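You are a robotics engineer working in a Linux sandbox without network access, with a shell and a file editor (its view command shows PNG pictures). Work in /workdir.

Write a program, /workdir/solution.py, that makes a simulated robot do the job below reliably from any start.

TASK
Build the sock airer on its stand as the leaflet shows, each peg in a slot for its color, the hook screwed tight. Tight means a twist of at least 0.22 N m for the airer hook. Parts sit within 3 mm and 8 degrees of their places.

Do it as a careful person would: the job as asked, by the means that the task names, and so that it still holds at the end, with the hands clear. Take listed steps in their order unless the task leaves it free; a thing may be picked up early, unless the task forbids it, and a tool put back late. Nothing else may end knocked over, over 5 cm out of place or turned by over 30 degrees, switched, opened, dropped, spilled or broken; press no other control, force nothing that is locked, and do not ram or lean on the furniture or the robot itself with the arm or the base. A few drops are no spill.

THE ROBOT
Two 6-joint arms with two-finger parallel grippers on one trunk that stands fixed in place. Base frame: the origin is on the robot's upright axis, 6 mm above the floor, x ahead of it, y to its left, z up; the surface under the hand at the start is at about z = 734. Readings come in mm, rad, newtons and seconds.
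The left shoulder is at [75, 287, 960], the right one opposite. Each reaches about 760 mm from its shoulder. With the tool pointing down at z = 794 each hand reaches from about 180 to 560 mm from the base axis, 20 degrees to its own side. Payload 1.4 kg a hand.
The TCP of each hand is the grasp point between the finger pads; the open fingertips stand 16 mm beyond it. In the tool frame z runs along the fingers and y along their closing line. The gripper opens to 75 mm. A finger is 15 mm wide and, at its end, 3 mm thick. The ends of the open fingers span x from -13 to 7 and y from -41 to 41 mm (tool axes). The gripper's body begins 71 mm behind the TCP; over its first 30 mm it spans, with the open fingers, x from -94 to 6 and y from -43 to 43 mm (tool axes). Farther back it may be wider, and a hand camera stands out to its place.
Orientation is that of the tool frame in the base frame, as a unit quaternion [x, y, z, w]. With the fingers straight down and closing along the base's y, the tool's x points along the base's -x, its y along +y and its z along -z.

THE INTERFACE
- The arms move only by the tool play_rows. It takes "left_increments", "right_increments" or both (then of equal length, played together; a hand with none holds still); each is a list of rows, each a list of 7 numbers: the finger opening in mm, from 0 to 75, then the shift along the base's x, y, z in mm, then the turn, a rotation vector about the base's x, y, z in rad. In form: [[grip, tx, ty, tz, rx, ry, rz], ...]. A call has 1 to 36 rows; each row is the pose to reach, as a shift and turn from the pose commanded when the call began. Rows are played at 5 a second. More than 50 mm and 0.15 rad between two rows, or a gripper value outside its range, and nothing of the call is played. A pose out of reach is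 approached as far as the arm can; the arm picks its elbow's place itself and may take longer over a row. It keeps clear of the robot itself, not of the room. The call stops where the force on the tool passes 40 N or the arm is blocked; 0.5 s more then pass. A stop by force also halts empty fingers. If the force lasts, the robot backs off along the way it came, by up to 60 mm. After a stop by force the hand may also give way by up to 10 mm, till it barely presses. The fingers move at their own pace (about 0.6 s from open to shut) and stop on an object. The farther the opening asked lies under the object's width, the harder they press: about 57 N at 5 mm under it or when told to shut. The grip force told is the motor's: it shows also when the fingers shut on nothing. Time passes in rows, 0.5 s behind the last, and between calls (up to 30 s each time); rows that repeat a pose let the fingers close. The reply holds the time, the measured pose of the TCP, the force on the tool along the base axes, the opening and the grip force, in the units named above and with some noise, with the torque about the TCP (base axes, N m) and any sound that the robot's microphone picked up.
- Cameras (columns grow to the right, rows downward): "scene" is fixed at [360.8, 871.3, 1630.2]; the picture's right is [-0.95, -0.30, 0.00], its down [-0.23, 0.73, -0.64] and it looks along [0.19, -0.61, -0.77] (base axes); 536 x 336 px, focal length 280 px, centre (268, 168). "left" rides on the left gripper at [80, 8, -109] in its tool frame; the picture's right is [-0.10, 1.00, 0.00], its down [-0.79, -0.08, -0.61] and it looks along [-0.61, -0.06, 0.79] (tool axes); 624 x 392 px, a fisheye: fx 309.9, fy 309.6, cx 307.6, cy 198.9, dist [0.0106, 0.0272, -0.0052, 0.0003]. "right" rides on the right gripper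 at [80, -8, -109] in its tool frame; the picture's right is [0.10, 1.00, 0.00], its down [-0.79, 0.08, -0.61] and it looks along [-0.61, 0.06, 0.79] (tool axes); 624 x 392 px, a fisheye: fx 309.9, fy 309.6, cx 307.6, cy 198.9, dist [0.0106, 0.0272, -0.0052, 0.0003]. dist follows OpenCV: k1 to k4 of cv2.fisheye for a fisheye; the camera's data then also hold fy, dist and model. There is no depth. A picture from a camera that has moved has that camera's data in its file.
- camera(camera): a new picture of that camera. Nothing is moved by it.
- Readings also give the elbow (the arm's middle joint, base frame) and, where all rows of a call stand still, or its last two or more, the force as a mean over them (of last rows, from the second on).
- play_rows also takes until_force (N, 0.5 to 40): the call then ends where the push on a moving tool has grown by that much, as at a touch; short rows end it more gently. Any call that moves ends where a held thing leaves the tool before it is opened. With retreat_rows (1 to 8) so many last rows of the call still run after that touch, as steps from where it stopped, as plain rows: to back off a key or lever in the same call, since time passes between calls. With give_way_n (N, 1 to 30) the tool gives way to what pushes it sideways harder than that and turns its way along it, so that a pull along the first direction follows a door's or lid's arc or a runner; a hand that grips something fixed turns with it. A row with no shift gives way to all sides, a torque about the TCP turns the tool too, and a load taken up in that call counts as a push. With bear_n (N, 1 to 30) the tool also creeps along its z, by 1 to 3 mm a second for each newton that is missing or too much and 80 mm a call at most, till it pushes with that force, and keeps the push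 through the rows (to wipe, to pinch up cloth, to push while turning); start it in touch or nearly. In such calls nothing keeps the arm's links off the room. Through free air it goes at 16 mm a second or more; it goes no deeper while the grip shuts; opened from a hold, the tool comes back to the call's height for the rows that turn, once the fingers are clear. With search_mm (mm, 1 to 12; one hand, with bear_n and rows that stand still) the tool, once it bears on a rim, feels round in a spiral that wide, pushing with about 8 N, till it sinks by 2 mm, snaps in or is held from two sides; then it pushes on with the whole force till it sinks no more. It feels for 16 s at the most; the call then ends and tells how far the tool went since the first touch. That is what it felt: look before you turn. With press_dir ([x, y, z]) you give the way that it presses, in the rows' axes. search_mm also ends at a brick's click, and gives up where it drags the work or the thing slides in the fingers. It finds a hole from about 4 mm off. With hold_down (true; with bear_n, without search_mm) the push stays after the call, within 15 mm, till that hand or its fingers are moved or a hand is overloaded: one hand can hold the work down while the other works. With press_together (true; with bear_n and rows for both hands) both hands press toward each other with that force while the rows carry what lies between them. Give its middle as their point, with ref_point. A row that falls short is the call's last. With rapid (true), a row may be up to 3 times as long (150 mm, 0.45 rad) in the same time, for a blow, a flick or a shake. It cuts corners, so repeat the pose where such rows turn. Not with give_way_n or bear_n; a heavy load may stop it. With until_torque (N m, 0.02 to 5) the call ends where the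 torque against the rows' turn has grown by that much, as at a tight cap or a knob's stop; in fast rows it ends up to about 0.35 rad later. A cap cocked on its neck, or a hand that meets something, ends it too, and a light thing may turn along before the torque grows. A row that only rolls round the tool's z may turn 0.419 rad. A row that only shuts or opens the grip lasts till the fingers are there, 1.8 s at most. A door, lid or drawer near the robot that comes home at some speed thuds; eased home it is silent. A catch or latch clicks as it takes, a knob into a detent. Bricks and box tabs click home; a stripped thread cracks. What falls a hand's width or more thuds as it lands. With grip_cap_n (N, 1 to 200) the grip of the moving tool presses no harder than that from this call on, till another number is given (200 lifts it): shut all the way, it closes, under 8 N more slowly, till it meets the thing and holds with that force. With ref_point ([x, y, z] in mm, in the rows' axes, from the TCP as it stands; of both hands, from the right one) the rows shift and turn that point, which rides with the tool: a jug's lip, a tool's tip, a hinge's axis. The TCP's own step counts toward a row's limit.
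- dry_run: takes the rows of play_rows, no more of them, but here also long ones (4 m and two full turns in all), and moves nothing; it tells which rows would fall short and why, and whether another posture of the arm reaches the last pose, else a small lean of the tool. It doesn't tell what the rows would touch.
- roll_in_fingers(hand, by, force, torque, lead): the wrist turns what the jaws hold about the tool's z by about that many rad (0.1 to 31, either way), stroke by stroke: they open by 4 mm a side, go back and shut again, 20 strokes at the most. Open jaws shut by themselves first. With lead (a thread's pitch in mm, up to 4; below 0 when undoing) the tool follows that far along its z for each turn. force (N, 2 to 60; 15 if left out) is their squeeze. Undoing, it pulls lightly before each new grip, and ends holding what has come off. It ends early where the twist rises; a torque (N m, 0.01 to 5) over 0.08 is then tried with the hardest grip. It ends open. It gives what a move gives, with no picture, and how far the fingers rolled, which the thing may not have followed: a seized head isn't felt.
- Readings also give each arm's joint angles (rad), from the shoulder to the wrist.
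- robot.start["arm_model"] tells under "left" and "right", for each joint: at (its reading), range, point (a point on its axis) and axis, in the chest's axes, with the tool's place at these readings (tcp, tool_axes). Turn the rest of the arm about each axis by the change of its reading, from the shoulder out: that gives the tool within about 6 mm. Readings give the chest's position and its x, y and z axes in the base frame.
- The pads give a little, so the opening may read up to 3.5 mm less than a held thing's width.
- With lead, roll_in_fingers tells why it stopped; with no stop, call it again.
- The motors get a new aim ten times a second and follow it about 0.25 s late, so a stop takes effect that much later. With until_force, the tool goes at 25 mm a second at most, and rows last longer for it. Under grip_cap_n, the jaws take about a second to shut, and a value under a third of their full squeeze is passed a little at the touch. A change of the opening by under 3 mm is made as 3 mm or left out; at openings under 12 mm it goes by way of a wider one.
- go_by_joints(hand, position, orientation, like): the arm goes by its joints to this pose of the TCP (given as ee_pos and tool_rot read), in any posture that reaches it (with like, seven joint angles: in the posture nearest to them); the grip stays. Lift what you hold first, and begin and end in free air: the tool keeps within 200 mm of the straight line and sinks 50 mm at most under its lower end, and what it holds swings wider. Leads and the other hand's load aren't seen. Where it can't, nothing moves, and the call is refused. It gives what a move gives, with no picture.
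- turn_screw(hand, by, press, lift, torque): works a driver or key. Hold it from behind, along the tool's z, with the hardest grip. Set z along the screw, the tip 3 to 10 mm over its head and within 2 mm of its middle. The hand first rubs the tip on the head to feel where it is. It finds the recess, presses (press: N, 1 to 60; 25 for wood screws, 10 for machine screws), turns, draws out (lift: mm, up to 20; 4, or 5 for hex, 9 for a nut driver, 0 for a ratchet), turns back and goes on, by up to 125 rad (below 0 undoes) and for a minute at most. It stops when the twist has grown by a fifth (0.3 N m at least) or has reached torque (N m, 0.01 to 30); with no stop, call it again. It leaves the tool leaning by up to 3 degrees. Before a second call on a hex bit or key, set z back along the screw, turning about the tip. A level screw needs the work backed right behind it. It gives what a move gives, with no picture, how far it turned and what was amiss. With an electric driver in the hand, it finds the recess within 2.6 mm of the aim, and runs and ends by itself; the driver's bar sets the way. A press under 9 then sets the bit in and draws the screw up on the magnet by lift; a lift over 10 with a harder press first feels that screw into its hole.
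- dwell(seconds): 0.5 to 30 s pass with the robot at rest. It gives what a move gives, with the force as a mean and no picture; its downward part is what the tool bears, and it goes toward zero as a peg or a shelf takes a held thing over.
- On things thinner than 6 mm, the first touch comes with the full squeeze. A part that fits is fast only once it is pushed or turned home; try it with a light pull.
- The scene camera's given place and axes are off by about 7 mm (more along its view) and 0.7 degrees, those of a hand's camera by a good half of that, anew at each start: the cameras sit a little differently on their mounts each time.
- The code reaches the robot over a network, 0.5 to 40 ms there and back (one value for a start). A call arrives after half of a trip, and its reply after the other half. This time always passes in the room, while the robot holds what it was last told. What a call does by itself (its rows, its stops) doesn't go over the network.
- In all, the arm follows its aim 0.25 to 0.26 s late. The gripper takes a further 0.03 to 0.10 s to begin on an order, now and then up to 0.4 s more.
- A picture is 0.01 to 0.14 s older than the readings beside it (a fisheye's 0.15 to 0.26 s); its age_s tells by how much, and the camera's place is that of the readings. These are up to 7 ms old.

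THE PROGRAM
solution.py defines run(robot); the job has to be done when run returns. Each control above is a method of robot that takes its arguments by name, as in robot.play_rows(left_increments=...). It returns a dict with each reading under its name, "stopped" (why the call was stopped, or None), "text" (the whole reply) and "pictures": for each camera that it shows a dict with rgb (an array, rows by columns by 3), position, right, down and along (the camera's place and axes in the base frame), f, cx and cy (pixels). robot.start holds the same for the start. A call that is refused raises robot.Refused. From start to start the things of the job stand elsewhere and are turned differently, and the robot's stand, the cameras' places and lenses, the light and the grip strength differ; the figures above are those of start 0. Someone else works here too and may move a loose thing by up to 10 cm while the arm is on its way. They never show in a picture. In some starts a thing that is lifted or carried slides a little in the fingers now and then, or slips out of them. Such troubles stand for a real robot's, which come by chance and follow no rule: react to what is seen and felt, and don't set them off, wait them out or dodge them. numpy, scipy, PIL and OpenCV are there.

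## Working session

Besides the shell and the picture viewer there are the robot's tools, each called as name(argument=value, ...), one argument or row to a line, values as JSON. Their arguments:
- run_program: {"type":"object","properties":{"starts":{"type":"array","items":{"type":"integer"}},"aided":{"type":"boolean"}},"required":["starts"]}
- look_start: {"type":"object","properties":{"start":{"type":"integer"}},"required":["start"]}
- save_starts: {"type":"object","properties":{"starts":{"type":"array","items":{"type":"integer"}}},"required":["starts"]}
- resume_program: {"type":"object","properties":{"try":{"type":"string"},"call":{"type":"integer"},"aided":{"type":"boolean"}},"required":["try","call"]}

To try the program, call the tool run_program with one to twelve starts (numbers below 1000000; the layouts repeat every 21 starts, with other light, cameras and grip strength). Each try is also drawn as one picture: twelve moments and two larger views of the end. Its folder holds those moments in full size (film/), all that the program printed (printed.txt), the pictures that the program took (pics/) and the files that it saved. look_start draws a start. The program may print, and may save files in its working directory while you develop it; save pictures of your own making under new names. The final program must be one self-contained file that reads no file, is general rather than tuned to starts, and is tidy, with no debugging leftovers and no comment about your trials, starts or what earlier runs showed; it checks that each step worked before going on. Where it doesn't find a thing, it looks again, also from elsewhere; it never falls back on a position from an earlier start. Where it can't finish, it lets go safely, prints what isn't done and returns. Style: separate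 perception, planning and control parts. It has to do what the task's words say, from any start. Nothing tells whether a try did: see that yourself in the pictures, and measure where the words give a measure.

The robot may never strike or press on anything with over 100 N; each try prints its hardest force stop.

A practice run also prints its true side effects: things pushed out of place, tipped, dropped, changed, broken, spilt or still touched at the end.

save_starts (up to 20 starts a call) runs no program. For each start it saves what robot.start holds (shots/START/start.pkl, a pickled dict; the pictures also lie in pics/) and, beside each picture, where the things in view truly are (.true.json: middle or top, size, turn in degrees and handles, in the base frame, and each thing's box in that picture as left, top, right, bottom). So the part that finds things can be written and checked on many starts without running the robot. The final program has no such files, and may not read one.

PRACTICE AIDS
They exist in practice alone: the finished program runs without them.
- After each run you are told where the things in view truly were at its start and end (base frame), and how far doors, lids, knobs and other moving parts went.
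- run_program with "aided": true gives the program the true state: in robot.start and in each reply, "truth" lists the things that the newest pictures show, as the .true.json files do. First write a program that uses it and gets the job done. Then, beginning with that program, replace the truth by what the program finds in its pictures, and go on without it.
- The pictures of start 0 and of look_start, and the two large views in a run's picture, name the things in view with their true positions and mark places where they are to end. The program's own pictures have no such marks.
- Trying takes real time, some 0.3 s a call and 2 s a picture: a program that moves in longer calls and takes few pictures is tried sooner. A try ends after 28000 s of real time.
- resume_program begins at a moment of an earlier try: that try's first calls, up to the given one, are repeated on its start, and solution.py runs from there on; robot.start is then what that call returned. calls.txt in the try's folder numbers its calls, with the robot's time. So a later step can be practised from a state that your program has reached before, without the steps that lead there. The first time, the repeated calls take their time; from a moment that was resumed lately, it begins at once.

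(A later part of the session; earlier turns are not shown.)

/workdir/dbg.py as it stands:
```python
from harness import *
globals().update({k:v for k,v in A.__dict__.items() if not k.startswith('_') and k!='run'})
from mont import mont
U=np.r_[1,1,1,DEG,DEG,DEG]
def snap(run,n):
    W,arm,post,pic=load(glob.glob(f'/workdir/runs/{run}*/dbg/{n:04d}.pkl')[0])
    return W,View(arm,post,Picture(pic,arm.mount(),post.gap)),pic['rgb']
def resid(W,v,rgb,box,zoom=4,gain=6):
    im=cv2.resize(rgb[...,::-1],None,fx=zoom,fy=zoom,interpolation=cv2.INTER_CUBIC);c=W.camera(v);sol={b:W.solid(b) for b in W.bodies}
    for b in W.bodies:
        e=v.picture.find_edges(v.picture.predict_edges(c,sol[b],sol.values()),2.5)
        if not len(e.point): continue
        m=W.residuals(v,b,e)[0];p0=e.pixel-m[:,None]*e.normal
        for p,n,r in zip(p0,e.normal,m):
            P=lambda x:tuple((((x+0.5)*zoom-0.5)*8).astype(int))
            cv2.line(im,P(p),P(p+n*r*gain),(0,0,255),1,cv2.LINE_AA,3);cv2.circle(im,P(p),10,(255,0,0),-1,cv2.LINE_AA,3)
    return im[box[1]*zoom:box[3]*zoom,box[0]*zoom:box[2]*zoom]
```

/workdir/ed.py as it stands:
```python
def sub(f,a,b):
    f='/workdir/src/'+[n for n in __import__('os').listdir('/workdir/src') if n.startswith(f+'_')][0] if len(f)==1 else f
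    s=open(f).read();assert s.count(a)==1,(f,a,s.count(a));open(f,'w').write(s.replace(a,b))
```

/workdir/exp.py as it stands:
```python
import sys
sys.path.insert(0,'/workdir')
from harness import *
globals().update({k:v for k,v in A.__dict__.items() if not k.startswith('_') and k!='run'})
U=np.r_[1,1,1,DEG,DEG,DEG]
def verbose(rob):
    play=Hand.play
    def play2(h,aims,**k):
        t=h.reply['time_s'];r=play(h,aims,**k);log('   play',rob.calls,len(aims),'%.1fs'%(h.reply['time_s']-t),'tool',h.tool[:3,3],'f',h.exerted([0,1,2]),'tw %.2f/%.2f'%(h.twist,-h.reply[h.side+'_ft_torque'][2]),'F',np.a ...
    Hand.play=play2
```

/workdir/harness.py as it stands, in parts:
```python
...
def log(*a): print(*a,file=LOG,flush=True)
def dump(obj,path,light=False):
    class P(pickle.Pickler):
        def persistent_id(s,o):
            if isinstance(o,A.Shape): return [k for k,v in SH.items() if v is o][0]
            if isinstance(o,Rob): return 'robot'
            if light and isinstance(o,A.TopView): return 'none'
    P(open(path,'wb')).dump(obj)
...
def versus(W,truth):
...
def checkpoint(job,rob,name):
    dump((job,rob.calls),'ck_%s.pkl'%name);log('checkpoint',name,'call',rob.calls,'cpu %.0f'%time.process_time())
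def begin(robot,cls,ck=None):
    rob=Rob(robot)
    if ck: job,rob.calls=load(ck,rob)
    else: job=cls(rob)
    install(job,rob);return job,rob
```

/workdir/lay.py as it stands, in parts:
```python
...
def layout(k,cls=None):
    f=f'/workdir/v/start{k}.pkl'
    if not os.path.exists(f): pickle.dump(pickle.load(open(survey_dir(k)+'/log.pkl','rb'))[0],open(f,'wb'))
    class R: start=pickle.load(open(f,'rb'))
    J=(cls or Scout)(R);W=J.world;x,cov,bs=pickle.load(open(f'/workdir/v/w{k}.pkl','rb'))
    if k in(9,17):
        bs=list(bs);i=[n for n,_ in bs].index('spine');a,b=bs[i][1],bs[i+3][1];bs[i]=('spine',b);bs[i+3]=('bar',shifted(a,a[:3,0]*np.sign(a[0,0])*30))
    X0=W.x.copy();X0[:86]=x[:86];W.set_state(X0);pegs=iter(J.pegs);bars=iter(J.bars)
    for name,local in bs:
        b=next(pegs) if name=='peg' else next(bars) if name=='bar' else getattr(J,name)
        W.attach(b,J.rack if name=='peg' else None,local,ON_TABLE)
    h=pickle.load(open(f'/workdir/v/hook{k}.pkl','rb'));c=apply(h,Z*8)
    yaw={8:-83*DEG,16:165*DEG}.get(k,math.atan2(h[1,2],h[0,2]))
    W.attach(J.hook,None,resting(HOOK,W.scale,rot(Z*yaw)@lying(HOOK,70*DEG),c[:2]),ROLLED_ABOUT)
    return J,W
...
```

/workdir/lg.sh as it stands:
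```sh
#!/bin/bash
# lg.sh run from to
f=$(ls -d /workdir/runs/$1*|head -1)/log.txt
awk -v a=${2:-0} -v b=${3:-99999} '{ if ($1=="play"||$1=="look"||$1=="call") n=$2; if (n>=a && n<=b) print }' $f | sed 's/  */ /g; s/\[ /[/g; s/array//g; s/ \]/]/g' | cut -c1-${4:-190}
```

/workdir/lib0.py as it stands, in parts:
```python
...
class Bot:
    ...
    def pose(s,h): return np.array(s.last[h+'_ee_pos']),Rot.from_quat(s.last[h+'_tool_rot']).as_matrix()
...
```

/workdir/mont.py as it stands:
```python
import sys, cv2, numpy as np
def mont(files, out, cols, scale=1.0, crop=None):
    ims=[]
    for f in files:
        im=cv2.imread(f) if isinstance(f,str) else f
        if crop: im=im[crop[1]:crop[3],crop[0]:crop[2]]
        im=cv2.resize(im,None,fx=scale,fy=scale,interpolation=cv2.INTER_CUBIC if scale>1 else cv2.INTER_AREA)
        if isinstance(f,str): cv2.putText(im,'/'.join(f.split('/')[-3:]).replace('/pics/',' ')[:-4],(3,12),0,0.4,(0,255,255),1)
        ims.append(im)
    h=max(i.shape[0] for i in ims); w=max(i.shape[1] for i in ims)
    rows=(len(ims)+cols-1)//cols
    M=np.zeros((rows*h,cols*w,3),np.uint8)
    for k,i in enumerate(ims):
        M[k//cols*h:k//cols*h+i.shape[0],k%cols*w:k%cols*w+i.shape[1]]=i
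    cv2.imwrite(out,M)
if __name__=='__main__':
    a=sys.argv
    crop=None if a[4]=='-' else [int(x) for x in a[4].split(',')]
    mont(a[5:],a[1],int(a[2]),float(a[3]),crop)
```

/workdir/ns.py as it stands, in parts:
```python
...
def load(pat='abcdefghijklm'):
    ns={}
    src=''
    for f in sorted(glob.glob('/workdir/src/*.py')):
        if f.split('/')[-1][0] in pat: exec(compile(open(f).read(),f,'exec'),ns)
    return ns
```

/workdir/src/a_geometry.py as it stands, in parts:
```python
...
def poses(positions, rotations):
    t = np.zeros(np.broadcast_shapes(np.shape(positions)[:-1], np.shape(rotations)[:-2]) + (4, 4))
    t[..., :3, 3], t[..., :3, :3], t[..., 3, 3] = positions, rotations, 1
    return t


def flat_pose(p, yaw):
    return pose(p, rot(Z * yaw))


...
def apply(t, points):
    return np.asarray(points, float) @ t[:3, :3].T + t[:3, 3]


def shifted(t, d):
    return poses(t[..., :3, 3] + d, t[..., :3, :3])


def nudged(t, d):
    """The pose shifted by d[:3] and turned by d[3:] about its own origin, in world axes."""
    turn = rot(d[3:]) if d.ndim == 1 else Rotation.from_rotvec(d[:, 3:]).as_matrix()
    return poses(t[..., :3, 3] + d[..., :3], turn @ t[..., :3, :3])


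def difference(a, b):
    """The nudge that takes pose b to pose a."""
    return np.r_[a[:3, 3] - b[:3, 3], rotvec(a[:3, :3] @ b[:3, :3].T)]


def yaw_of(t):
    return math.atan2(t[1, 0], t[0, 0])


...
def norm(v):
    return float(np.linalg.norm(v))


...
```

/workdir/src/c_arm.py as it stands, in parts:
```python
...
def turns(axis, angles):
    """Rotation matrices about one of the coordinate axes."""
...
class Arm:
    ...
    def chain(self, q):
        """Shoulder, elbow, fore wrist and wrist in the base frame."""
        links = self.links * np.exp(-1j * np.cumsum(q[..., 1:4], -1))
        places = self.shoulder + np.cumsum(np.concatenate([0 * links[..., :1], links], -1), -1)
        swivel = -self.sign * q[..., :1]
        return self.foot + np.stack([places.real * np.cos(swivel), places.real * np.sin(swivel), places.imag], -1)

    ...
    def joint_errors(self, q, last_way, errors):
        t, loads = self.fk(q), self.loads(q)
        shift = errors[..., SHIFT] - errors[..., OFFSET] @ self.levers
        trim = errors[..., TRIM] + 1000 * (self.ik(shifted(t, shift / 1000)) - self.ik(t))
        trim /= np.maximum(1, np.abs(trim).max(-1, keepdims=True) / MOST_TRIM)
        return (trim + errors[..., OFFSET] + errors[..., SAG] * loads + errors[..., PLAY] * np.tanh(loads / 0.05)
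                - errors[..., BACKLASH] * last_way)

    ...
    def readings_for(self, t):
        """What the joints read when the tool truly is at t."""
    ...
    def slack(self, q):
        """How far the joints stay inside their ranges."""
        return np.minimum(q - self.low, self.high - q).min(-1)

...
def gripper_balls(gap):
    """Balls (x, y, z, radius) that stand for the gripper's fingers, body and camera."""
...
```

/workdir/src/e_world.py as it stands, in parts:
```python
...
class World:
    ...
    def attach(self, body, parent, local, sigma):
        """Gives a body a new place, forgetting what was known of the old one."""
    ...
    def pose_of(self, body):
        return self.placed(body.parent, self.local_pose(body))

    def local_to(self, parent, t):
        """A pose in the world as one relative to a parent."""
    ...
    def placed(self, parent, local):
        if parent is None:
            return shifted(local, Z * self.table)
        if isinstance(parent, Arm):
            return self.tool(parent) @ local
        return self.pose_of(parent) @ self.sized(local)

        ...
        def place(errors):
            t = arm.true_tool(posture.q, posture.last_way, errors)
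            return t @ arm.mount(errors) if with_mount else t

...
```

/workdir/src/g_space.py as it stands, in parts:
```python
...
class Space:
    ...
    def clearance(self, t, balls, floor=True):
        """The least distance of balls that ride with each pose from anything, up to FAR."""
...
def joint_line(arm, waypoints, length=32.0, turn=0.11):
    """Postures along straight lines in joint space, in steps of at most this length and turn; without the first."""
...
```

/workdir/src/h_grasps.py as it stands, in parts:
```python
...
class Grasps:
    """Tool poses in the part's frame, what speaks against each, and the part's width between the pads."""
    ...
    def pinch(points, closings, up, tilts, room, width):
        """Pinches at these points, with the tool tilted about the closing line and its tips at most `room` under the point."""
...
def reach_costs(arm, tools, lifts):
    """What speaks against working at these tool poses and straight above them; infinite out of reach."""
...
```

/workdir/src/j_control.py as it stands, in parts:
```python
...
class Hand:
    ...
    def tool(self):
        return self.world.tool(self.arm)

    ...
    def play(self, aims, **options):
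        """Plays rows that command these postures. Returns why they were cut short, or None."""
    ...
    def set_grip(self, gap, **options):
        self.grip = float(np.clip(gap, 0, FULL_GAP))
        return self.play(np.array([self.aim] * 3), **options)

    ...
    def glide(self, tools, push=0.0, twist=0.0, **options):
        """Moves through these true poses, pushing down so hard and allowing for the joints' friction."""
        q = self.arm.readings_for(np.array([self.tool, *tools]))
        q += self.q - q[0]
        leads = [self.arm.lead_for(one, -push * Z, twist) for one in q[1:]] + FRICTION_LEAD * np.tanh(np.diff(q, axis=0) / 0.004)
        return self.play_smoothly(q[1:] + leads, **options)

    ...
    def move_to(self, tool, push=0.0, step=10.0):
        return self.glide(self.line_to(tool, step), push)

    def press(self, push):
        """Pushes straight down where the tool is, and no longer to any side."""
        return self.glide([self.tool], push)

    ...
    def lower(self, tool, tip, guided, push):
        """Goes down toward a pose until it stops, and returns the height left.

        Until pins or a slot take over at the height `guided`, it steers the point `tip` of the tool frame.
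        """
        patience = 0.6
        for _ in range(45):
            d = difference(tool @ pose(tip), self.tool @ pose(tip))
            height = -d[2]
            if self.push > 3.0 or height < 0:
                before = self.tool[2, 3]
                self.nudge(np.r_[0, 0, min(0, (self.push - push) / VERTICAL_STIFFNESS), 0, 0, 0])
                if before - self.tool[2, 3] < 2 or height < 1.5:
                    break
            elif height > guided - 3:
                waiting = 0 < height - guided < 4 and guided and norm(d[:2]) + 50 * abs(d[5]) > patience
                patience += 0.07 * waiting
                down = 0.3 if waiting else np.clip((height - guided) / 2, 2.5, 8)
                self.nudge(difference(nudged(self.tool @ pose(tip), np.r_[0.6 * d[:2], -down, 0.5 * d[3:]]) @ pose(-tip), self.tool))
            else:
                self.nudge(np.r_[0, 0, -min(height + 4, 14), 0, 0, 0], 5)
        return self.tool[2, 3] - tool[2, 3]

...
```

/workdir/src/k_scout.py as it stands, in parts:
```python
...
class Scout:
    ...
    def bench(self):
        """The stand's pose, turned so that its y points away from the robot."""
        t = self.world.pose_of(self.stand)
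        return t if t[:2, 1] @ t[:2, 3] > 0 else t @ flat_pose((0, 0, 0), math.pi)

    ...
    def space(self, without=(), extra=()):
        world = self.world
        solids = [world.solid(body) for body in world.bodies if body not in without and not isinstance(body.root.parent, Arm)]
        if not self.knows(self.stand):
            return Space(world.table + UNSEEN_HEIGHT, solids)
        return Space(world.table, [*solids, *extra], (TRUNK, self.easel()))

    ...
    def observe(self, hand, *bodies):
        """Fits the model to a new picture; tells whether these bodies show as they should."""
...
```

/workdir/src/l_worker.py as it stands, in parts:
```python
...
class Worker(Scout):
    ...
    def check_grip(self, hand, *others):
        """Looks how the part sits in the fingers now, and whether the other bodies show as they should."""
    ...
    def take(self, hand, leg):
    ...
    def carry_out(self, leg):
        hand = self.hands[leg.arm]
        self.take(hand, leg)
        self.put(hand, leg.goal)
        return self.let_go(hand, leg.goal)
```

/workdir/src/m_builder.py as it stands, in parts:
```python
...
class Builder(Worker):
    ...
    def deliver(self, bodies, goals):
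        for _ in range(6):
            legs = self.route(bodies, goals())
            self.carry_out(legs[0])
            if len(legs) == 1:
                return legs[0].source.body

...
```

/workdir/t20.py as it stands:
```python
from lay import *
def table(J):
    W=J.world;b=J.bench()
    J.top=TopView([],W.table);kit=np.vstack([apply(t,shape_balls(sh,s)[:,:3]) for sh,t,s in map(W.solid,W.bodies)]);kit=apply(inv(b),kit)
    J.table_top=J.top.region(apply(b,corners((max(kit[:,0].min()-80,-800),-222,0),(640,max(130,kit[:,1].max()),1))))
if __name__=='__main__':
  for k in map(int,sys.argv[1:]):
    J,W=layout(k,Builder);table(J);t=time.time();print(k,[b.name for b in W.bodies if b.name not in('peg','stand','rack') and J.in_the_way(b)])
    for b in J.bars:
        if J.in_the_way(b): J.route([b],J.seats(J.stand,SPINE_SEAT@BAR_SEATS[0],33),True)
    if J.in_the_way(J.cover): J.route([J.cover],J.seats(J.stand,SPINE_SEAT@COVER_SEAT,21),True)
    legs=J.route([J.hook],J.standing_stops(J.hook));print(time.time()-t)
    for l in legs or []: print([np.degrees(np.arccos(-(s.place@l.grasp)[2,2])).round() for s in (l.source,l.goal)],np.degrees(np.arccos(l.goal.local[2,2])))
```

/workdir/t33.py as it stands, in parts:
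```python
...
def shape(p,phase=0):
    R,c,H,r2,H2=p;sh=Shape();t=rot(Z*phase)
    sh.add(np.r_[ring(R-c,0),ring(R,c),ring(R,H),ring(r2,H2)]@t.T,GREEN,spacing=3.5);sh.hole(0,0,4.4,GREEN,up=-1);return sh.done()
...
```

```bash
cd /workdir && python - <<'EOF'
from ed import sub
sub('/workdir/lay.py',"X0[:86]=x[:86];","X0[W.SCALE],X0[W.HEIGHT]=x[84:86];")
sub('j',"""            if self.push > 3.0 or height < 0:
""","""            if height < 0 and guided:
                break
            if self.push > 3.0 or height < 0:
""")
EOF
cat > t40.py <<'EOF'
from t20 import *
def built(k):
    J,W=layout(k,Builder);table(J)
    W.attach(J.spine,J.stand,SPINE_SEAT,SEATED)
    for b,s in zip(J.bars+[J.cover,J.hook],BAR_SEATS+[COVER_SEAT,HOOK_SEAT]): W.attach(b,J.spine,s,SEATED)
    return J,W
if __name__=='__main__':
  for k in range(21):
    J,W=built(k);H=W.pose_of(J.hook);out=[]
    if k==0: a=W.arms['left'];print(np.degrees(a.low),np.degrees(a.high),a.to_wrist,a.links)
    sp=J.space([J.hook])
    for arm in W.arms.values():
        res=[]
        for tilt in (10,0,-10,-20,-30,-40,-50):
            g=Grasps.pinch([(W.scale*Z*7.6,0)],[Y],Z,[tilt],5.6,29).tools[0]
            yaws=np.arange(0,360,5)*DEG
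            T=poses(H[:3,3],turns(2,yaws))@g
            q=arm.readings_for(T);ok=arm.slack(q)>0.08
            ok[ok]=sp.clearance(T[ok],gripper_balls(59)[gripper_balls(59)[:,2]<0])>4
            best=run_=0
            for o in np.r_[ok,ok]: run_=run_+1 if o else 0;best=max(best,run_)
            res.append(max(0,best-1)*5)
        out.append('%s d%d %s'%(arm.side[0],norm((H[:3,3]-arm.foot)[:2]),res))
    print(k,'%.2f'%W.scale,H[:2,3].round(),int(np.degrees(yaw_of(J.bench()))),*out)
EOF
python t40.py
```

```text
[-148.   -88.    18.9  -88.     2.  -118. ] [173. 118. 175.  88. 178. 118.] [ -44.1   -0.  -166.4] [  0.+264.j -60.+245.j  -0. +74.j]
0 1.00 [568. 117.] -96 l d540 [5, 0, 0, 100, 130, 140, 150] r d657 [0, 0, 0, 0, 0, 0, 70]
1 0.98 [497.  82.] -95 l d488 [35, 55, 225, 195, 180, 175, 165] r d580 [0, 0, 0, 0, 80, 115, 125]
2 0.95 [432. 149.] -87 l d401 [240, 235, 225, 215, 205, 190, 175] r d582 [0, 0, 0, 0, 75, 110, 120]
3 1.00 [239. 506.] -47 l d272 [250, 240, 225, 210, 85, 80, 70] r d825 [0, 0, 0, 0, 0, 0, 0]
4 1.08 [418. 168.] -84 l d381 [240, 230, 225, 210, 200, 190, 170] r d589 [0, 0, 0, 0, 45, 95, 115]
5 1.07 [495. 184.] -90 l d450 [55, 230, 220, 210, 200, 180, 170] r d650 [0, 0, 0, 0, 0, 0, 75]
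6 0.93 [498. 158.] -96 l d460 [50, 235, 225, 215, 200, 185, 175] r d633 [0, 0, 0, 0, 0, 55, 90]
7 0.96 [493. 148.] -83 l d458 [55, 230, 225, 215, 200, 185, 175] r d623 [0, 0, 0, 0, 0, 70, 100]
8 0.92 [532. 165.] -96 l d490 [40, 55, 225, 200, 185, 175, 170] r d661 [0, 0, 0, 0, 0, 0, 70]
9 1.05 [473.  90.] -91 l d463 [45, 85, 225, 215, 190, 175, 170] r d568 [0, 0, 0, 0, 90, 120, 130]
10 0.95 [488. 171.] -94 l d447 [65, 235, 225, 215, 205, 190, 175] r d636 [0, 0, 0, 0, 0, 55, 85]
11 0.94 [481.  38.] -96 l d495 [30, 45, 225, 190, 175, 170, 165] r d539 [10, 0, 0, 105, 140, 145, 150]
12 0.96 [534. 150.] -88 l d496 [30, 40, 225, 185, 175, 165, 165] r d653 [0, 0, 0, 0, 0, 0, 75]
13 0.94 [574.  35.] -91 l d577 [0, 0, 0, 0, 85, 115, 125] r d613 [0, 0, 0, 0, 0, 85, 105]
14 1.02 [577.  85.] -90 l d559 [0, 0, 0, 0, 105, 125, 135] r d644 [0, 0, 0, 0, 0, 25, 80]
15 0.94 [467.  41.] -93 l d482 [40, 65, 225, 205, 185, 175, 165] r d530 [15, 0, 0, 130, 150, 150, 150]
16 0.96 [589.  53.] -96 l d583 [0, 0, 0, 0, 70, 110, 120] r d635 [0, 0, 0, 0, 0, 50, 90]
17 0.99 [444. 269.] -84 l d384 [240, 230, 225, 210, 200, 190, 175] r d686 [0, 0, 0, 0, 0, 0, 25]
18 1.01 [478. 106.] -92 l d461 [50, 230, 220, 215, 190, 180, 170] r d583 [0, 0, 0, 0, 70, 110, 120]
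19 1.02 [512.  18.] -92 l d532 [10, 0, 0, 115, 145, 145, 150] r d552 [0, 0, 0, 45, 120, 130, 140]
20 0.95 [452.  82.] -94 l d448 [60, 230, 225, 215, 205, 185, 175] r d548 [0, 0, 0, 70, 125, 140, 140]
```

```bash
cd /workdir && python - <<'EOF'
from ed import sub
sub('h','''    """Where a part is taken or put down: its pose on a parent (None: the table), and how deep pins or a slot guide it."""''',
'''    """Where a part is taken or put down: its pose on a parent (None: the table), how deep pins or a slot guide it,
    and how far it has to be turned clockwise there."""''')
sub('h',"""    body: Body = None

""","""    body: Body = None
    turn: float = 0.0

""")
sub('h',"""    places, lifts, fees = (np.array([getattr(station, k) for station in stations]) for k in ('place', 'lift', 'cost'))
    tools = places[:, None] @ grasps.tools
    table = np.concatenate([reach_costs(arm, tools, lifts[:, None]) + grasps.costs / 2 for arm in arms], 1) + fees[:, None]
""","""    places, lifts, fees, spins = (np.array([getattr(station, k) for station in stations]) for k in ('place', 'lift', 'cost', 'turn'))
    tools = places[:, None] @ grasps.tools
    table = np.concatenate([reach_costs(arm, tools, lifts[:, None]) + grasps.costs / 2 for arm in arms], 1) + fees[:, None]
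    for k, share in itertools.product(np.flatnonzero(spins), (0.25, 0.5, 0.75, 1)):
        turned = nudged(places[k], np.r_[0, 0, 0, -Z * share * spins[k]]) @ grasps.tools
        table[k, np.concatenate([arm.slack(arm.readings_for(turned)) for arm in arms]) < 0.07] = np.inf
""")
sub('m',"""    def route(self""",'''    def stud_seats(self):
        seats = []
        for turn in (175, 135, 100, 70):
            for seat in self.seats(self.spine, pose(Z * STUD_TOP), 0.01, np.arange(0, 360, 20) * DEG):
                seat.turn, seat.cost, seat.play = turn * DEG, (175 - turn) / 50, HOOK_PLAY
                seats.append(seat)
        return seats

    def route(self''')
EOF
cat > solution.py <<'EOF'
import sys
sys.path.insert(0,'/workdir')
from exp import *
def run(robot):
    J,rob=begin(robot,Builder,'/workdir/runs/028_start1/ck_cover.pkl');W=J.world;verbose(rob)
    legs=J.route([J.hook],J.stud_seats())
    while len(legs)>1: J.carry_out(legs[0]);legs=J.route([J.hook],J.stud_seats())
    leg=legs[0];h=J.hands[leg.arm];goal=leg.goal;body=J.hook;log('turn',goal.turn/DEG)
    J.take(h,leg)
    def target(height=0.0): return shifted(W.placed(goal.parent, goal.local), Z * height) @ inv(body.local)
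    def tr(): log([ (t['centre'],{k:v for k,v in t.items() if k not in('name','centre','box','size')}) for t in rob.truth if 'hook' in t['name']])
    J.go(h,h.arm.readings_for(target(22)));J.check_grip(h,J.spine);h.move_to(target(10));J.check_grip(h,J.spine)
    log('left',h.lower(target(-11),body.local[:3,3],11,5.0));J.check_grip(h,J.spine);tr()
    log('off', difference(W.pose_of(body), W.placed(goal.parent, goal.local))/U)
    dump(goal.turn,'turn.pkl');checkpoint(J,rob,'onstud')
    for k in range(4):
        c=pose(W.pose_of(body)[:3,3]);g=inv(c)@h.tool
        h.glide([c@flat_pose((0,0,0),-a)@g for a in np.linspace(0,goal.turn/4,10)[1:]],4.0,until_torque=0.3)
        J.check_grip(h,J.spine);tr()
    h.press(-4);J.check_grip(h,J.spine);tr()
EOF
```

```text
(no output)
```

resume_program(
  try="028_start1",
  call=344,
  aided=true,
)

```text
start 1: the program crashed; ended at 536 s after 25 calls; force stops 0; side effects: airer hook is still touched; picture: runs/029_start1/film.png
truly, at the start (base frame, mm): airer spine middle [566.0, 324.0, 755.0], turned -1.0 degrees; cross bar middle [481.0, 219.0, 737.0], turned 11.0 degrees; cross bar middle [559.0, 590.0, 737.0], turned -30.0 degrees; cross bar middle [596.0, 436.0, 737.0], turned 168.0 degrees; cover strip middle [585.0, -79.0, 736.0], turned 89.0 degrees; red hanging peg middle [451.0, -277.0, 774.0], turned -96.0 degrees; red hanging peg middle [359.0, -213.0, 774.0], turned -96.0 degrees; yellow hanging peg middle [316.0, -155.0, 774.0], turned -96.0 degrees; yellow hanging peg middle [304.0, -260.0, 774.0], turned -96.0 degrees; yellow hanging peg middle [347.0, -319.0, 774.0], turned -96.0 degrees; yellow hanging peg middle [414.0, -166.0, 774.0], turned -96.0 degrees; yellow hanging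 peg middle [402.0, -271.0, 774.0], turned -96.0 degrees; yellow hanging peg middle [445.0, -330.0, 774.0], turned -96.0 degrees; blue hanging peg middle [310.0, -207.0, 774.0], turned -96.0 degrees; blue hanging peg middle [298.0, -313.0, 774.0], turned -96.0 degrees; blue hanging peg middle [365.0, -160.0, 774.0], turned -96.0 degrees
truly, at the end (base frame, mm): airer spine middle [497.0, 72.0, 829.0], turned -96.0 degrees; cross bar middle [389.0, 536.0, 737.0], turned 92.0 degrees; cross bar middle [487.0, -26.0, 825.0], turned -7.0 degrees; cross bar middle [507.0, 170.0, 826.0], turned 174.0 degrees; cover strip middle [514.0, 78.0, 845.0], turned 83.0 degrees; airer hook middle [507.0, 82.0, 898.0], turned 30.0 degrees; sock airer leaflet middle [799.0, -31.0, 864.0], turned -111.0 degrees
Traceback (most recent call last):
  File "solution.py", line 18, in run
    h.glide([c@flat_pose((0,0,0),-a)@g for a in np.linspace(0,goal.turn/4,10)[1:]],4.0,until_torque=0.3)
    ~~~~~~~^^^^^^^^^^^^^^^^^^^^^^^^^^^^^^^^^^^^^^^^^^^^^^^^^^^^^^^^^^^^^^^^^^^^^^^^^^^^^^^^^^^^^^^^^^^^^
  File "/workdir/src/j_control.py", line 89, in glide
    return self.play_smoothly(q[1:] + leads, **options)
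           ~~~~~~~~~~~~~~~~~~^^^^^^^^^^^^^^^^^^^^^^^^^^
  File "/workdir/src/j_control.py", line 93, in play_smoothly
    return self.play(np.r_[joint_line(self.arm, [self.aim, aims[0]], 12, 0.08), aims[1:]], **options)
           ~~~~~~~~~^^^^^^^^^^^^^^^^^^^^^^^^^^^^^^^^^^^^^^^^^^^^^^^^^^^^^^^^^^^^^^^^^^^^^^^^^^^^^^^^^
  File "/workdir/exp.py", line 9, in play2
    t=h.reply['time_s'];r=play(h,aims,**k);log('   play',rob.calls,len(aims),'%.1fs'%(h.reply['time_s']-t),'tool',h.tool[:3,3],'f',h.exerted([0,1,2]),'tw %.2f/%.2f'%(h.twist,-h.reply[h.side+'_ft_torque'][2]),'F',np.array(h.reply[h.side+'_ft_force']),'gap',h.gap,k or '',r or '');return r
                          ~~~~^^^^^^^^^^^^
  File "/workdir/src/j_control.py", line 46, in play
    self.reply = self.robot.play_rows(**{self.side + '_increments': rows}, **options)
                 ~~~~~~~~~~~~~~~~~~~~^^^^^^^^^^^^^^^^^^^^^^^^^^^^^^^^^^^^^^^^^^^^^^^^
  File "/workdir/harness.py", line 13, in f
    s.calls+=1;r=getattr(s.r,n)(**k)
                 ~~~~~~~~~~~~~~^^^^^
Refused: row 8 steps farther than a row can; nothing moved
```

```bash
cd /workdir && ./lg.sh 029 0 9999 200 | grep -v "^ play\|^ truth" | head -20;  ./lg.sh 029 0 9999 200 | tail -48; cat runs/029*/printed.txt | tail -5
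```

```text
route hook 2.2 [('right', ([-8.9, 3.3, 17.3]), ([494.6, 74.9, 852.9]))]
turn 100.0
 look 346 r 0.85 hook:42/0.90/21/0.95 d2.7
 look 351 r 0.79 hook:42/0.83/24/0.83 d1.3
 look 356 r 0.73 hook*:23/0.61/12/0.58 d1.1
 look 358 r BAD 0.00 
 look 360 r BAD 0.00 
left 20.132485481316394
 look 362 r BAD 0.00 
[([501.0, 76.0, 897.0], {'yaw': 101.0, 'tilt': 13, 'foot_top_z': [857.0, 938.0]})]
off [4.7 -6.2 11.3 -7.9 -0.4 -0.1]
checkpoint onstud call 362 cpu 17
 look 364 r BAD 0.00 
[([502.0, 79.0, 897.0], {'yaw': 77.0, 'tilt': 13, 'foot_top_z': [857.0, 938.0]})]
 look 366 r BAD 0.00 
[([503.0, 81.0, 898.0], {'yaw': 53.0, 'tilt': 13, 'foot_top_z': [857.0, 938.0]})]
 look 368 r BAD 0.00 
[([507.0, 82.0, 898.0], {'yaw': 30.0, 'tilt': 14, 'foot_top_z': [857.0, 940.0]})]
route hook 2.2 [('right', ([-8.9, 3.3, 17.3]), ([494.6, 74.9, 852.9]))]
turn 100.0
 play 345 20 7.8s tool [551.5 -389.9 786.3] f [-0.3 -0.4 1.7] tw -0.05/0.03 F [0. -1. 0.3] gap 58.3 
 look 346 r 0.85 hook:42/0.90/21/0.95 d2.7
 truth cover[-16. -2.8 -7.4] spine[-2.3 2.9 0.9] cross[-2.5 3.2 1.6] cross[-2.1 3.4 1.4] hook[0.2 4.5 1.9] rackpegs[1.5 3. 1.]
 play 347 4 1.8s tool [548.5 -391.4 760.3] f [0.1 -0.4 0.9] tw -0.11/0.01 F [-2. 2. 1.2] gap 58.3 
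 play 348 1 0.7s tool [547.1 -392.1 758.3] f [-0.4 -0.7 2.] tw -0.03/-0.01 F [2.5 -0.9 -0.5] gap 58.3 
 play 349 1 0.7s tool [549.3 -393.3 763.5] f [-0.9 -0.9 3.] tw 0.04/-0.01 F [1.6 -1. -1.] gap 58.3 
 play 350 2 1.0s tool [552.3 -394.7 760.7] f [-0.1 -0.8 2.] tw 0.04/-0.03 F [3. -1.3 0.6] gap 58.3 
 look 351 r 0.79 hook:42/0.83/24/0.83 d1.3
 truth cover[-16. -2.8 -7.4] spine[-2.3 2.9 0.9] cross[-2.5 3.2 1.5] cross[-2.1 3.4 1.4] hook[-0.7 1.6 1.6] rackpegs[1.2 3.3 1.]
 play 352 1 1.0s tool [551.3 -394.7 751.7] f [0.1 -0.8 2.] tw 0.04/0.03 F [3. -1.6 -0.3] gap 58.3 
 play 353 1 0.8s tool [549.8 -395.2 750.3] f [0. -0.8 2.4] tw 0.04/-0.00 F [0.9 -0.9 0.6] gap 58.3 
 play 354 3 1.3s tool [549.8 -395.8 750.1] f [0. -0.6 1.2] tw 0.04/0.01 F [-0.5 0.5 0.5] gap 27.4 
 play 355 4 1.3s tool [553.1 -396.9 774.2] f [-0.5 -0.6 2.2] tw -0.03/-0.02 F [1.9 -0.1 -1.6] gap 27.4 
 look 356 r 0.73 hook*:23/0.61/12/0.58 d1.1
 truth cover[-15.9 -2.8 -7.4] spine[-2.3 2.9 0.9] cross[-2.4 3.3 1.5] cross[-2.1 3.4 1.4] hook*[-2.2 0.7 1.5] rackpegs[1.4 3. 1.]
 play 357 23 5.6s tool [494.9 63.2 882.3] f [0.6 0.8 0.3] tw -0.17/0.03 F [2. 0.2 -0.4] gap 27.4 
 look 358 r BAD 0.00 
 truth cover[-15.9 -2.8 -7.4] spine[-2.3 2.9 0.9] cross[-2.4 3.3 1.5] cross[-2.1 3.4 1.4] hook*[-3.1 -0.2 1.7]
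 play 359 3 5.7s tool [499.6 61.1 882.2] f [1.8 2.3 -3.7] tw -0.10/0.01 F [4.2 2.3 2.5] gap 27.4 
 look 360 r BAD 0.00 
 truth cover[-16. -2.8 -7.4] spine[-2.3 2.9 0.9] cross[-2.4 3.3 1.5] cross[-2.1 3.4 1.4] hook*[0.2 -0.4 1.9]
 play 361 1 5.6s tool [498.4 62.3 881.] f [1.6 2. -3.7] tw -0.11/0.01 F [4.2 2.4 3.2] gap 27.4 
left 20.132485481316394
 look 362 r BAD 0.00 
 truth cover[-16. -2.8 -7.4] spine[-2.3 2.9 0.9] cross[-2.4 3.3 1.5] cross[-2.1 3.4 1.4] hook*[-1.2 0.8 0.9]
[([501.0, 76.0, 897.0], {'yaw': 101.0, 'tilt': 13, 'foot_top_z': [857.0, 938.0]})]
off [4.7 -6.2 11.3 -7.9 -0.4 -0.1]
checkpoint onstud call 362 cpu 17
 play 363 10 7.5s tool [491.7 66.8 880.7] f [2.1 1.1 -5.8] tw -0.15/-0.07 F [-2.1 -0.9 4.8] gap 27.4 {'until_torque': 0.3} 
 look 364 r BAD 0.00 
 truth cover[-18. -2.8 -7.4] spine[-2.3 2.9 0.9] cross[-2.4 3.2 0.5] cross[-2.1 3.4 0.4] hook*[-4.8 -2. 2.1]
[([502.0, 79.0, 897.0], {'yaw': 77.0, 'tilt': 13, 'foot_top_z': [857.0, 938.0]})]
 play 365 9 7.1s tool [489.1 72.8 881.4] f [1.8 0.7 -5.9] tw -0.11/-0.03 F [-4.6 -3.2 4.7] gap 27.4 {'until_torque': 0.3} 
 look 366 r BAD 0.00 
 truth cover[-18. -3.8 -7.4] spine[-2.3 2.9 0.9] cross[-2.4 3.3 1.5] cross[-2.1 3.4 1.4] hook*[3.1 3.9 -1.5]
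[([503.0, 81.0, 898.0], {'yaw': 53.0, 'tilt': 13, 'foot_top_z': [857.0, 938.0]})]
 play 367 9 7.2s tool [489.6 79.3 882.6] f [1.8 0.1 -6.1] tw -0.09/-0.04 F [-0.8 0.5 6.4] gap 27.4 {'until_torque': 0.3} 
 look 368 r BAD 0.00 
 truth cover[-19. -2.8 -7.4] spine[-2.3 2.9 0.9] cross[-2.4 3.2 1.5] cross[-2.1 3.4 1.4] hook*[6. 2.8 -3.8]
[([507.0, 82.0, 898.0], {'yaw': 30.0, 'tilt': 14, 'foot_top_z': [857.0, 940.0]})]
           ~~~~~~~~~~~~^^
Refused: row 8 steps farther than a row can; nothing moved
```

```bash
cd /workdir && tail -14 runs/029_start1/calls.txt | cut -c1-200; cat > t41.py <<'EOF'
from dbg import *
for n in (356,358,360,362,364,366,368):
    W,v,rgb=snap('029',n);print(n,np.degrees(v.posture.q))
EOF
python t41.py; ls runs/029_start1/film; python mont.py v/a.png 2 0.62 - runs/029_start1/dbg/0356.jpg runs/029_start1/dbg/0360.jpg; python - <<'EOF'
import cv2,numpy as np,glob
a=cv2.imread('/workdir/v/a.png');f=cv2.imread('/workdir/runs/029_start1/film.png');print(f.shape)
f=f[int(f.shape[0]*0.58):];f=cv2.resize(f,(a.shape[1],int(f.shape[0]*a.shape[1]/f.shape[1])))
cv2.imwrite('/workdir/v/a.png',np.vstack([a,f]))
EOF
```

```text
355 492.5 s play_rows
356 492.6 s camera
357 498.1 s play_rows
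358 498.1 s camera
359 503.8 s play_rows
360 503.9 s camera
361 509.4 s play_rows
362 509.5 s camera
363 516.9 s play_rows
364 516.9 s camera
365 524.0 s play_rows
366 524.0 s camera
367 531.2 s play_rows
368 531.2 s camera
356 [-20.3  54.3  79.4  28.3  49.1 -54.5]
358 [ 32.5  56.8  48.1  49.8  58.1 -40.7]
360 [ 35.4  65.2  28.1  66.8  66.3 -42.1]
362 [ 35.5  64.3  30.1  65.3  66.2 -42.2]
364 [ 37.   57.5  44.9  51.2  77.7 -17.4]
366 [39.7 56.4 47.  48.5 91.3  6. ]
368 [ 42.4  61.8  35.7  57.8 103.9  29.8]
00_280s.png
01_295s.png
02_311s.png
03_346s.png
04_367s.png
05_386s.png
06_407s.png
07_429s.png
08_452s.png
09_504s.png
10_531s.png
11_536s.png
(1000, 1280, 3)
```

View /workdir/v/a.png

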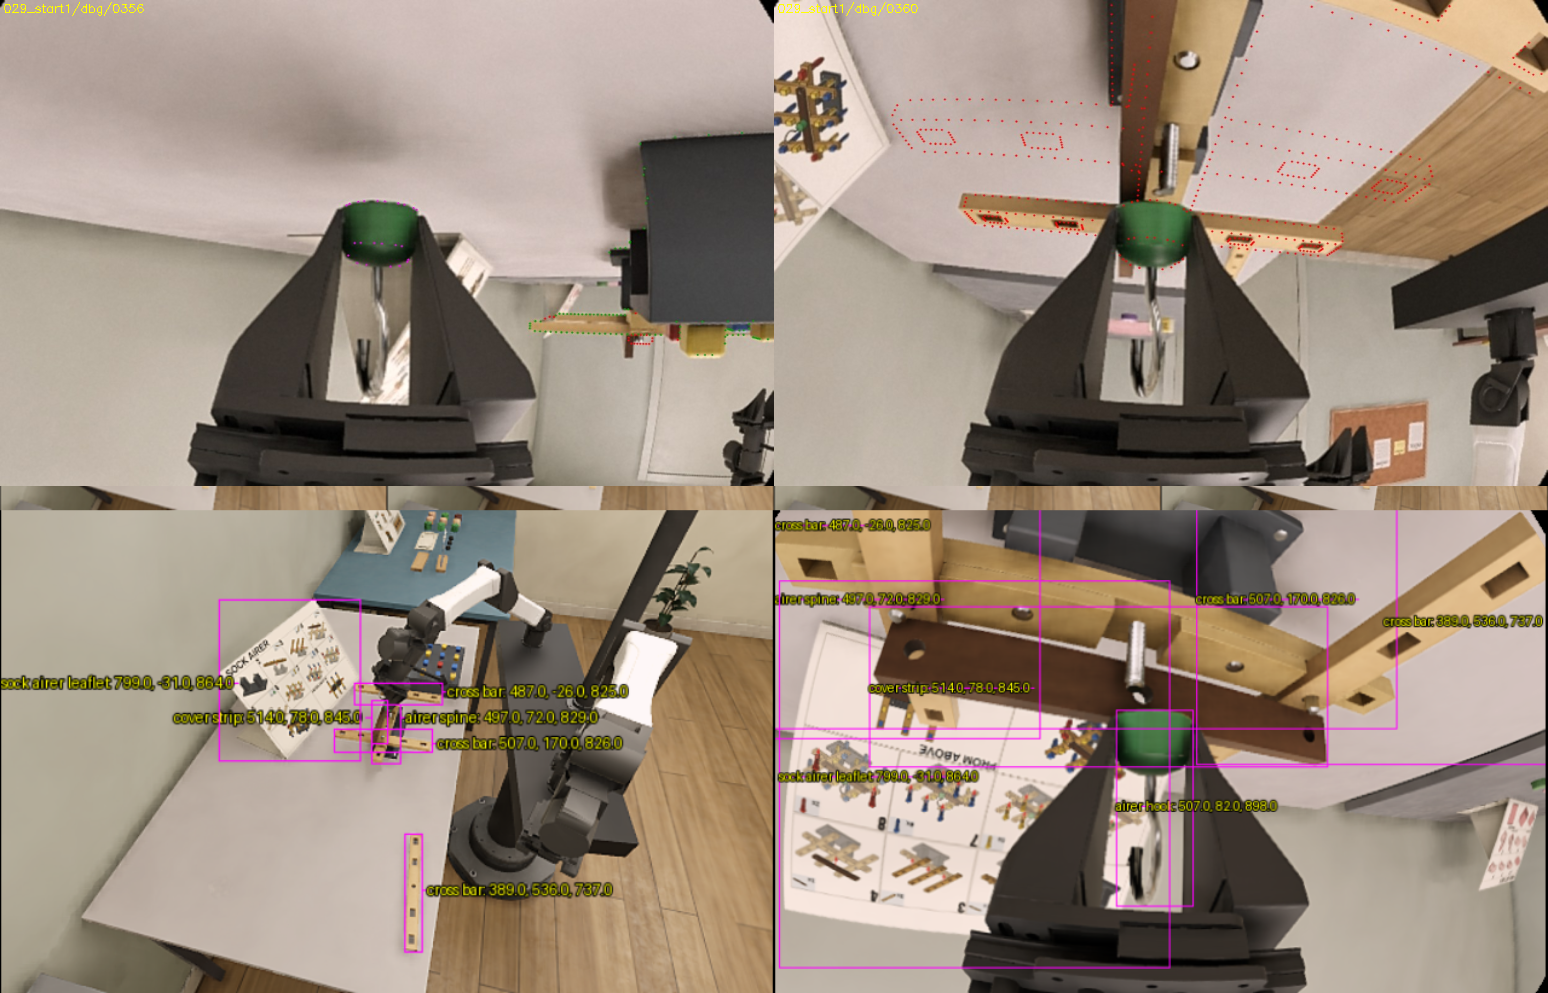

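```bash
cd /workdir && cat > t41.py <<'EOF'
from dbg import *
J,n=load('runs/029_start1/ck_onstud.pkl');W=J.world;arm=W.arms['right'];h=J.hands[arm]
print(np.degrees(h.aim),np.degrees(h.q),arm.fk(h.aim)[:3,3],arm.fk(h.q)[:3,3]);print(h.reply['text'])
print(np.degrees(arm.joint_errors(h.q,0,arm.errors)),np.degrees(arm.readings_for(h.tool[None])),np.degrees(arm.errors[OFFSET]),arm.errors[SHIFT]-arm.errors[OFFSET]@arm.levers)
print(arm.chain(h.q),apply(h.tool,[86,0,-117]),np.degrees(np.arccos(-h.tool[2,2])))
for n in (364,366,368):
    W,v,rgb=snap('029',n);print(apply(W.tool(v.arm),[86,0,-117]),apply(inv(W.pose_of([b for b in W.bodies if b.name=='spine'][0]))@W.tool(v.arm),[86,0,-117]))
EOF
python t41.py; python mont.py v/a.png 3 1.0 - runs/029_start1/film/09* runs/029_start1/film/10*
```

```text
[ 35.5  62.6  35.2  62.6  66.5 -42.1] [ 35.5  64.3  30.1  65.3  66.2 -42.2] [489.   53.5 872.6] [491.9  56.7 880.7]
time_s: 509.4
left_ee_pos: [173.8, 544.8, 1026.6]
left_tool_rot: [-0.536, 0.841, 0.039, 0.051]
left_ft_force: [0.7, -0.1, 0.0]
left_ft_torque: [-0.01, -0.01, -0.01]
left_finger_gap: 38.4
left_finger_force: 0.2
left_joint angles: [-1.129, 0.058, 0.0, 1.566, 1.391, 1.581, 0.003]
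left_elbow: [75.0, 332.2, 1224.2]
right_ee_pos: [491.9, 56.9, 880.5]
right_tool_rot: [-0.632, 0.728, 0.192, 0.184]
right_ft_force: [4.2, 2.4, 3.2]
right_ft_torque: [0.02, 0.04, -0.01]
right_finger_gap: 27.4
right_finger_force: 53.6
right_joint angles: [0.618, 1.122, 0.0, 0.525, 1.14, 1.155, -0.737]
right_elbow: [270.0, -150.0, 1074.0]
right joints allow a turn about the tool's z of: [0.175, -1.222]
chest position: [-0.0, -0.2, 960.0]
chest axes: [[1.0, 0.0, 0.0001], [0.0, 1.0, 0.0], [-0.0001, 0.0, 1.0]]
[ 0.9 -3.8  9.2 -8.3  0.2 -1.4] [[ 35.3  64.4  30.1  65.3  66.2 -42.2]] [-0.1  0.5 -0.  -4.2 -0.  -1.9] [-16.6   1.7   3. ]
[[  76.3 -288.6  960. ]
 [ 270.1 -150.6 1074.4]
 [ 472.9   -6.1 1115.3]
 [ 493.8    8.7 1045.9]] [483.7 -72.5 933. ] 32.72704965875481
[424.9 -50.5 934.2] [132.  -55.7 127.7]
[380.7  -7.1 935.9] [  93.6 -104.2  129.5]
[358.8  49.7 938.1] [  39.5 -132.1  131.8]
```

View /workdir/v/a.png

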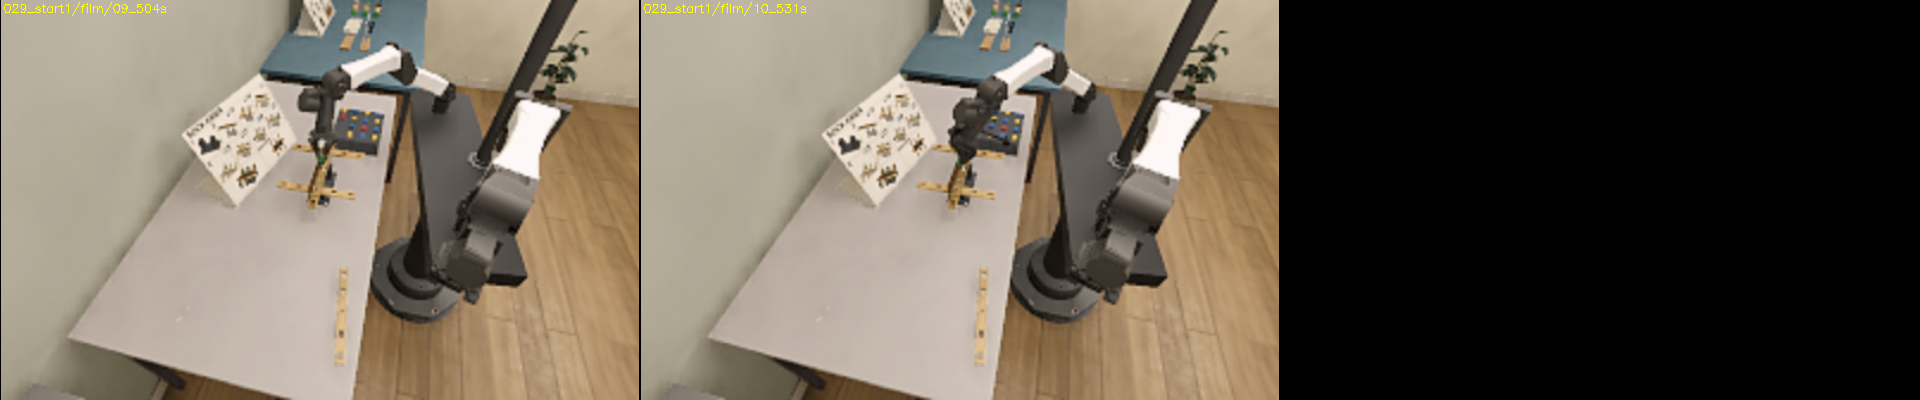

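```bash
cd /workdir && python - <<'EOF'
from ed import sub
sub('j',"""        return self.play(np.r_[joint_line(self.arm, [self.aim, aims[0]], 12, 0.08), aims[1:]], **options)""",
"""        return self.play(joint_line(self.arm, [self.aim, *aims], 14, 0.12), **options)""")
sub('/workdir/solution.py',"""    legs=J.route([J.hook],J.stud_seats())
    while""","""    J.observe(J.hands[W.arms['right']]);v=versus(W,rob.truth);log(v)
    if v.count('cross')<3: return
    legs=J.route([J.hook],J.stud_seats())
    while""")
sub('/workdir/solution.py',"W=J.world;","W=J.world;rob.calls=343;")
EOF
```

```text
(no output)
```

resume_program(
  try="028_start1",
  call=343,
  aided=true,
)

```text
start 1: the program ran to its end; ended at 478 s after 1 calls; force stops 0; side effects: none; picture: runs/030_start1/film.png
truly, at the start (base frame, mm): airer spine middle [566.0, 324.0, 755.0], turned -1.0 degrees; cross bar middle [481.0, 219.0, 737.0], turned 11.0 degrees; cross bar middle [559.0, 590.0, 737.0], turned -30.0 degrees; cross bar middle [596.0, 436.0, 737.0], turned 168.0 degrees; cover strip middle [585.0, -79.0, 736.0], turned 89.0 degrees; red hanging peg middle [451.0, -277.0, 774.0], turned -96.0 degrees; red hanging peg middle [359.0, -213.0, 774.0], turned -96.0 degrees; yellow hanging peg middle [316.0, -155.0, 774.0], turned -96.0 degrees; yellow hanging peg middle [304.0, -260.0, 774.0], turned -96.0 degrees; yellow hanging peg middle [347.0, -319.0, 774.0], turned -96.0 degrees; yellow hanging peg middle [414.0, -166.0, 774.0], turned -96.0 degrees; yellow hanging peg middle [402.0, -271.0, 774.0], turned -96.0 degrees; yellow hanging peg middle [445.0, -330.0, 774.0], turned -96.0 degrees; blue hanging peg middle [310.0, -207.0, 774.0], turned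 -96.0 degrees; blue hanging peg middle [298.0, -313.0, 774.0], turned -96.0 degrees; blue hanging peg middle [365.0, -160.0, 774.0], turned -96.0 degrees
truly, at the end (base frame, mm): airer spine middle [496.0, 72.0, 829.0], turned -96.0 degrees; cross bar middle [426.0, 25.0, 801.0], turned 42.0 degrees; cross bar middle [486.0, -26.0, 826.0], turned -5.0 degrees; cross bar middle [506.0, 170.0, 826.0], turned 174.0 degrees; cover strip middle [429.0, 61.0, 834.0], turned 92.0 degrees; sock airer leaflet middle [799.0, -31.0, 864.0], turned -111.0 degrees
```

```bash
cd /workdir; ./lg.sh 030 0 9999 200 | head -3;  ./lg.sh 030 357 9999 200 | grep -v "^ truth"| tail -48; cat runs/030*/printed.txt | tail -5
```

```text
 look 344 r 0.00 
 truth spine[-1.3 2.9 0.9] cross[-1.5 3.2 0.6] cross[-1.1 3.4 0.3]
spine[-1.3 2.9 0.9] cross[-1.5 3.2 0.6] cross[-1.1 3.4 0.3]
```

```bash
cd /workdir && cat > solution.py <<'EOF'
import sys
sys.path.insert(0,'/workdir')
from exp import *
def run(robot):
    J,rob=begin(robot,Builder,'/workdir/runs/025_start1/ck_stood.pkl');W=J.world;verbose(rob)
    J.deliver([J.spine],lambda:J.seats(J.stand,SPINE_SEAT,22));bars=list(J.bars)
    for seat,d in zip(BAR_SEATS,(33,22,22)): bars.remove(J.deliver(bars,lambda:J.seats(J.spine,seat,d)))
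    J.deliver([J.cover],lambda:J.seats(J.spine,COVER_SEAT,21));checkpoint(J,rob,'cover')
    legs=J.route([J.hook],J.stud_seats())
    while len(legs)>1: J.carry_out(legs[0]);legs=J.route([J.hook],J.stud_seats())
    leg=legs[0];h=J.hands[leg.arm];goal=leg.goal;body=J.hook;log('turn',goal.turn/DEG)
    J.take(h,leg)
    def target(height=0.0): return shifted(W.placed(goal.parent, goal.local), Z * height) @ inv(body.local)
    def tr(): log('T',[ (t['centre'],{k:v for k,v in t.items() if k not in('name','centre','box','size')}) for t in rob.truth if 'hook' in t['name']],'yaw',np.degrees(yaw_of(W.pose_of(body))).round(),W.pose_of(body)[:3,3])
    J.go(h,h.arm.readings_for(target(22)));J.check_grip(h,J.spine);h.move_to(target(10));J.check_grip(h,J.spine)
    log('left',h.lower(target(-11),body.local[:3,3],11,5.0));J.check_grip(h,J.spine);tr()
    log('off', difference(W.pose_of(body), W.placed(goal.parent, goal.local))/U)
    checkpoint(J,rob,'onstud')
    def turn(a,push,**k):
        c=pose(np.r_[goal.place[:2,3],W.pose_of(body)[2,3]]);g=inv(c)@h.tool
        return h.glide([c@flat_pose((0,0,0),-b)@g for b in np.linspace(0,a,int(abs(a)/0.08)+2)[1:]],push,**k)
    for k in range(3):
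        turn(goal.turn/3,4.0,until_torque=0.3);J.check_grip(h,J.spine);tr()
    h.press(-4);J.check_grip(h,J.spine);tr()
    h.press(1);J.check_grip(h,J.spine);tr()
    h.set_grip(59);h.held=None;W.attach(body,J.spine,W.local_to(J.spine,W.pose_of(body)),SEATED)
    J.observe(h);tr()
EOF
```

```text
(no output)
```

resume_program(
  try="025_start1",
  call=164,
  aided=true,
)

```text
start 1: the program ran to its end; ended at 520 s after 210 calls; force stops 0; side effects: none; picture: runs/031_start1/film.png
truly, at the start (base frame, mm): airer spine middle [566.0, 324.0, 755.0], turned -1.0 degrees; cross bar middle [481.0, 219.0, 737.0], turned 11.0 degrees; cross bar middle [559.0, 590.0, 737.0], turned -30.0 degrees; cross bar middle [596.0, 436.0, 737.0], turned 168.0 degrees; cover strip middle [585.0, -79.0, 736.0], turned 89.0 degrees; red hanging peg middle [451.0, -277.0, 774.0], turned -96.0 degrees; red hanging peg middle [359.0, -213.0, 774.0], turned -96.0 degrees; yellow hanging peg middle [316.0, -155.0, 774.0], turned -96.0 degrees; yellow hanging peg middle [304.0, -260.0, 774.0], turned -96.0 degrees; yellow hanging peg middle [347.0, -319.0, 774.0], turned -96.0 degrees; yellow hanging peg middle [414.0, -166.0, 774.0], turned -96.0 degrees; yellow hanging peg middle [402.0, -271.0, 774.0], turned -96.0 degrees; yellow hanging peg middle [445.0, -330.0, 774.0], turned -96.0 degrees; blue hanging peg middle [310.0, -207.0, 774.0], turned -96.0 degrees; blue hanging peg middle [298.0, -313.0, 774.0], turned -96.0 degrees; blue hanging peg middle [365.0, -160.0, 774.0], turned -96.0 degrees
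truly, at the end (base frame, mm): airer spine middle [497.0, 72.0, 829.0], turned -96.0 degrees; cross bar middle [497.0, 72.0, 825.0], turned -6.0 degrees; cross bar middle [486.0, -25.0, 825.0], turned -6.0 degrees; cross bar middle [507.0, 171.0, 825.0], turned 175.0 degrees; cover strip middle [497.0, 73.0, 836.0], turned 84.0 degrees; red hanging peg middle [451.0, -277.0, 774.0], turned -96.0 degrees; red hanging peg middle [359.0, -213.0, 774.0], turned -96.0 degrees; yellow hanging peg middle [414.0, -166.0, 774.0], turned -96.0 degrees; yellow hanging peg middle [402.0, -271.0, 774.0], turned -96.0 degrees; yellow hanging peg middle [445.0, -330.0, 774.0], turned -96.0 degrees; blue hanging peg middle [365.0, -160.0, 774.0], turned -96.0 degrees; blue hanging peg middle [408.0, -218.0, 774.0], turned -96.0 degrees; blue hanging peg middle [396.0, -324.0, 774.0], turned -96.0 degrees; airer hook middle [655.0, -43.0, 749.0], turned -119.0 degrees; sock airer leaflet middle [799.0, -31.0, 864.0], turned -111.0 degrees
```

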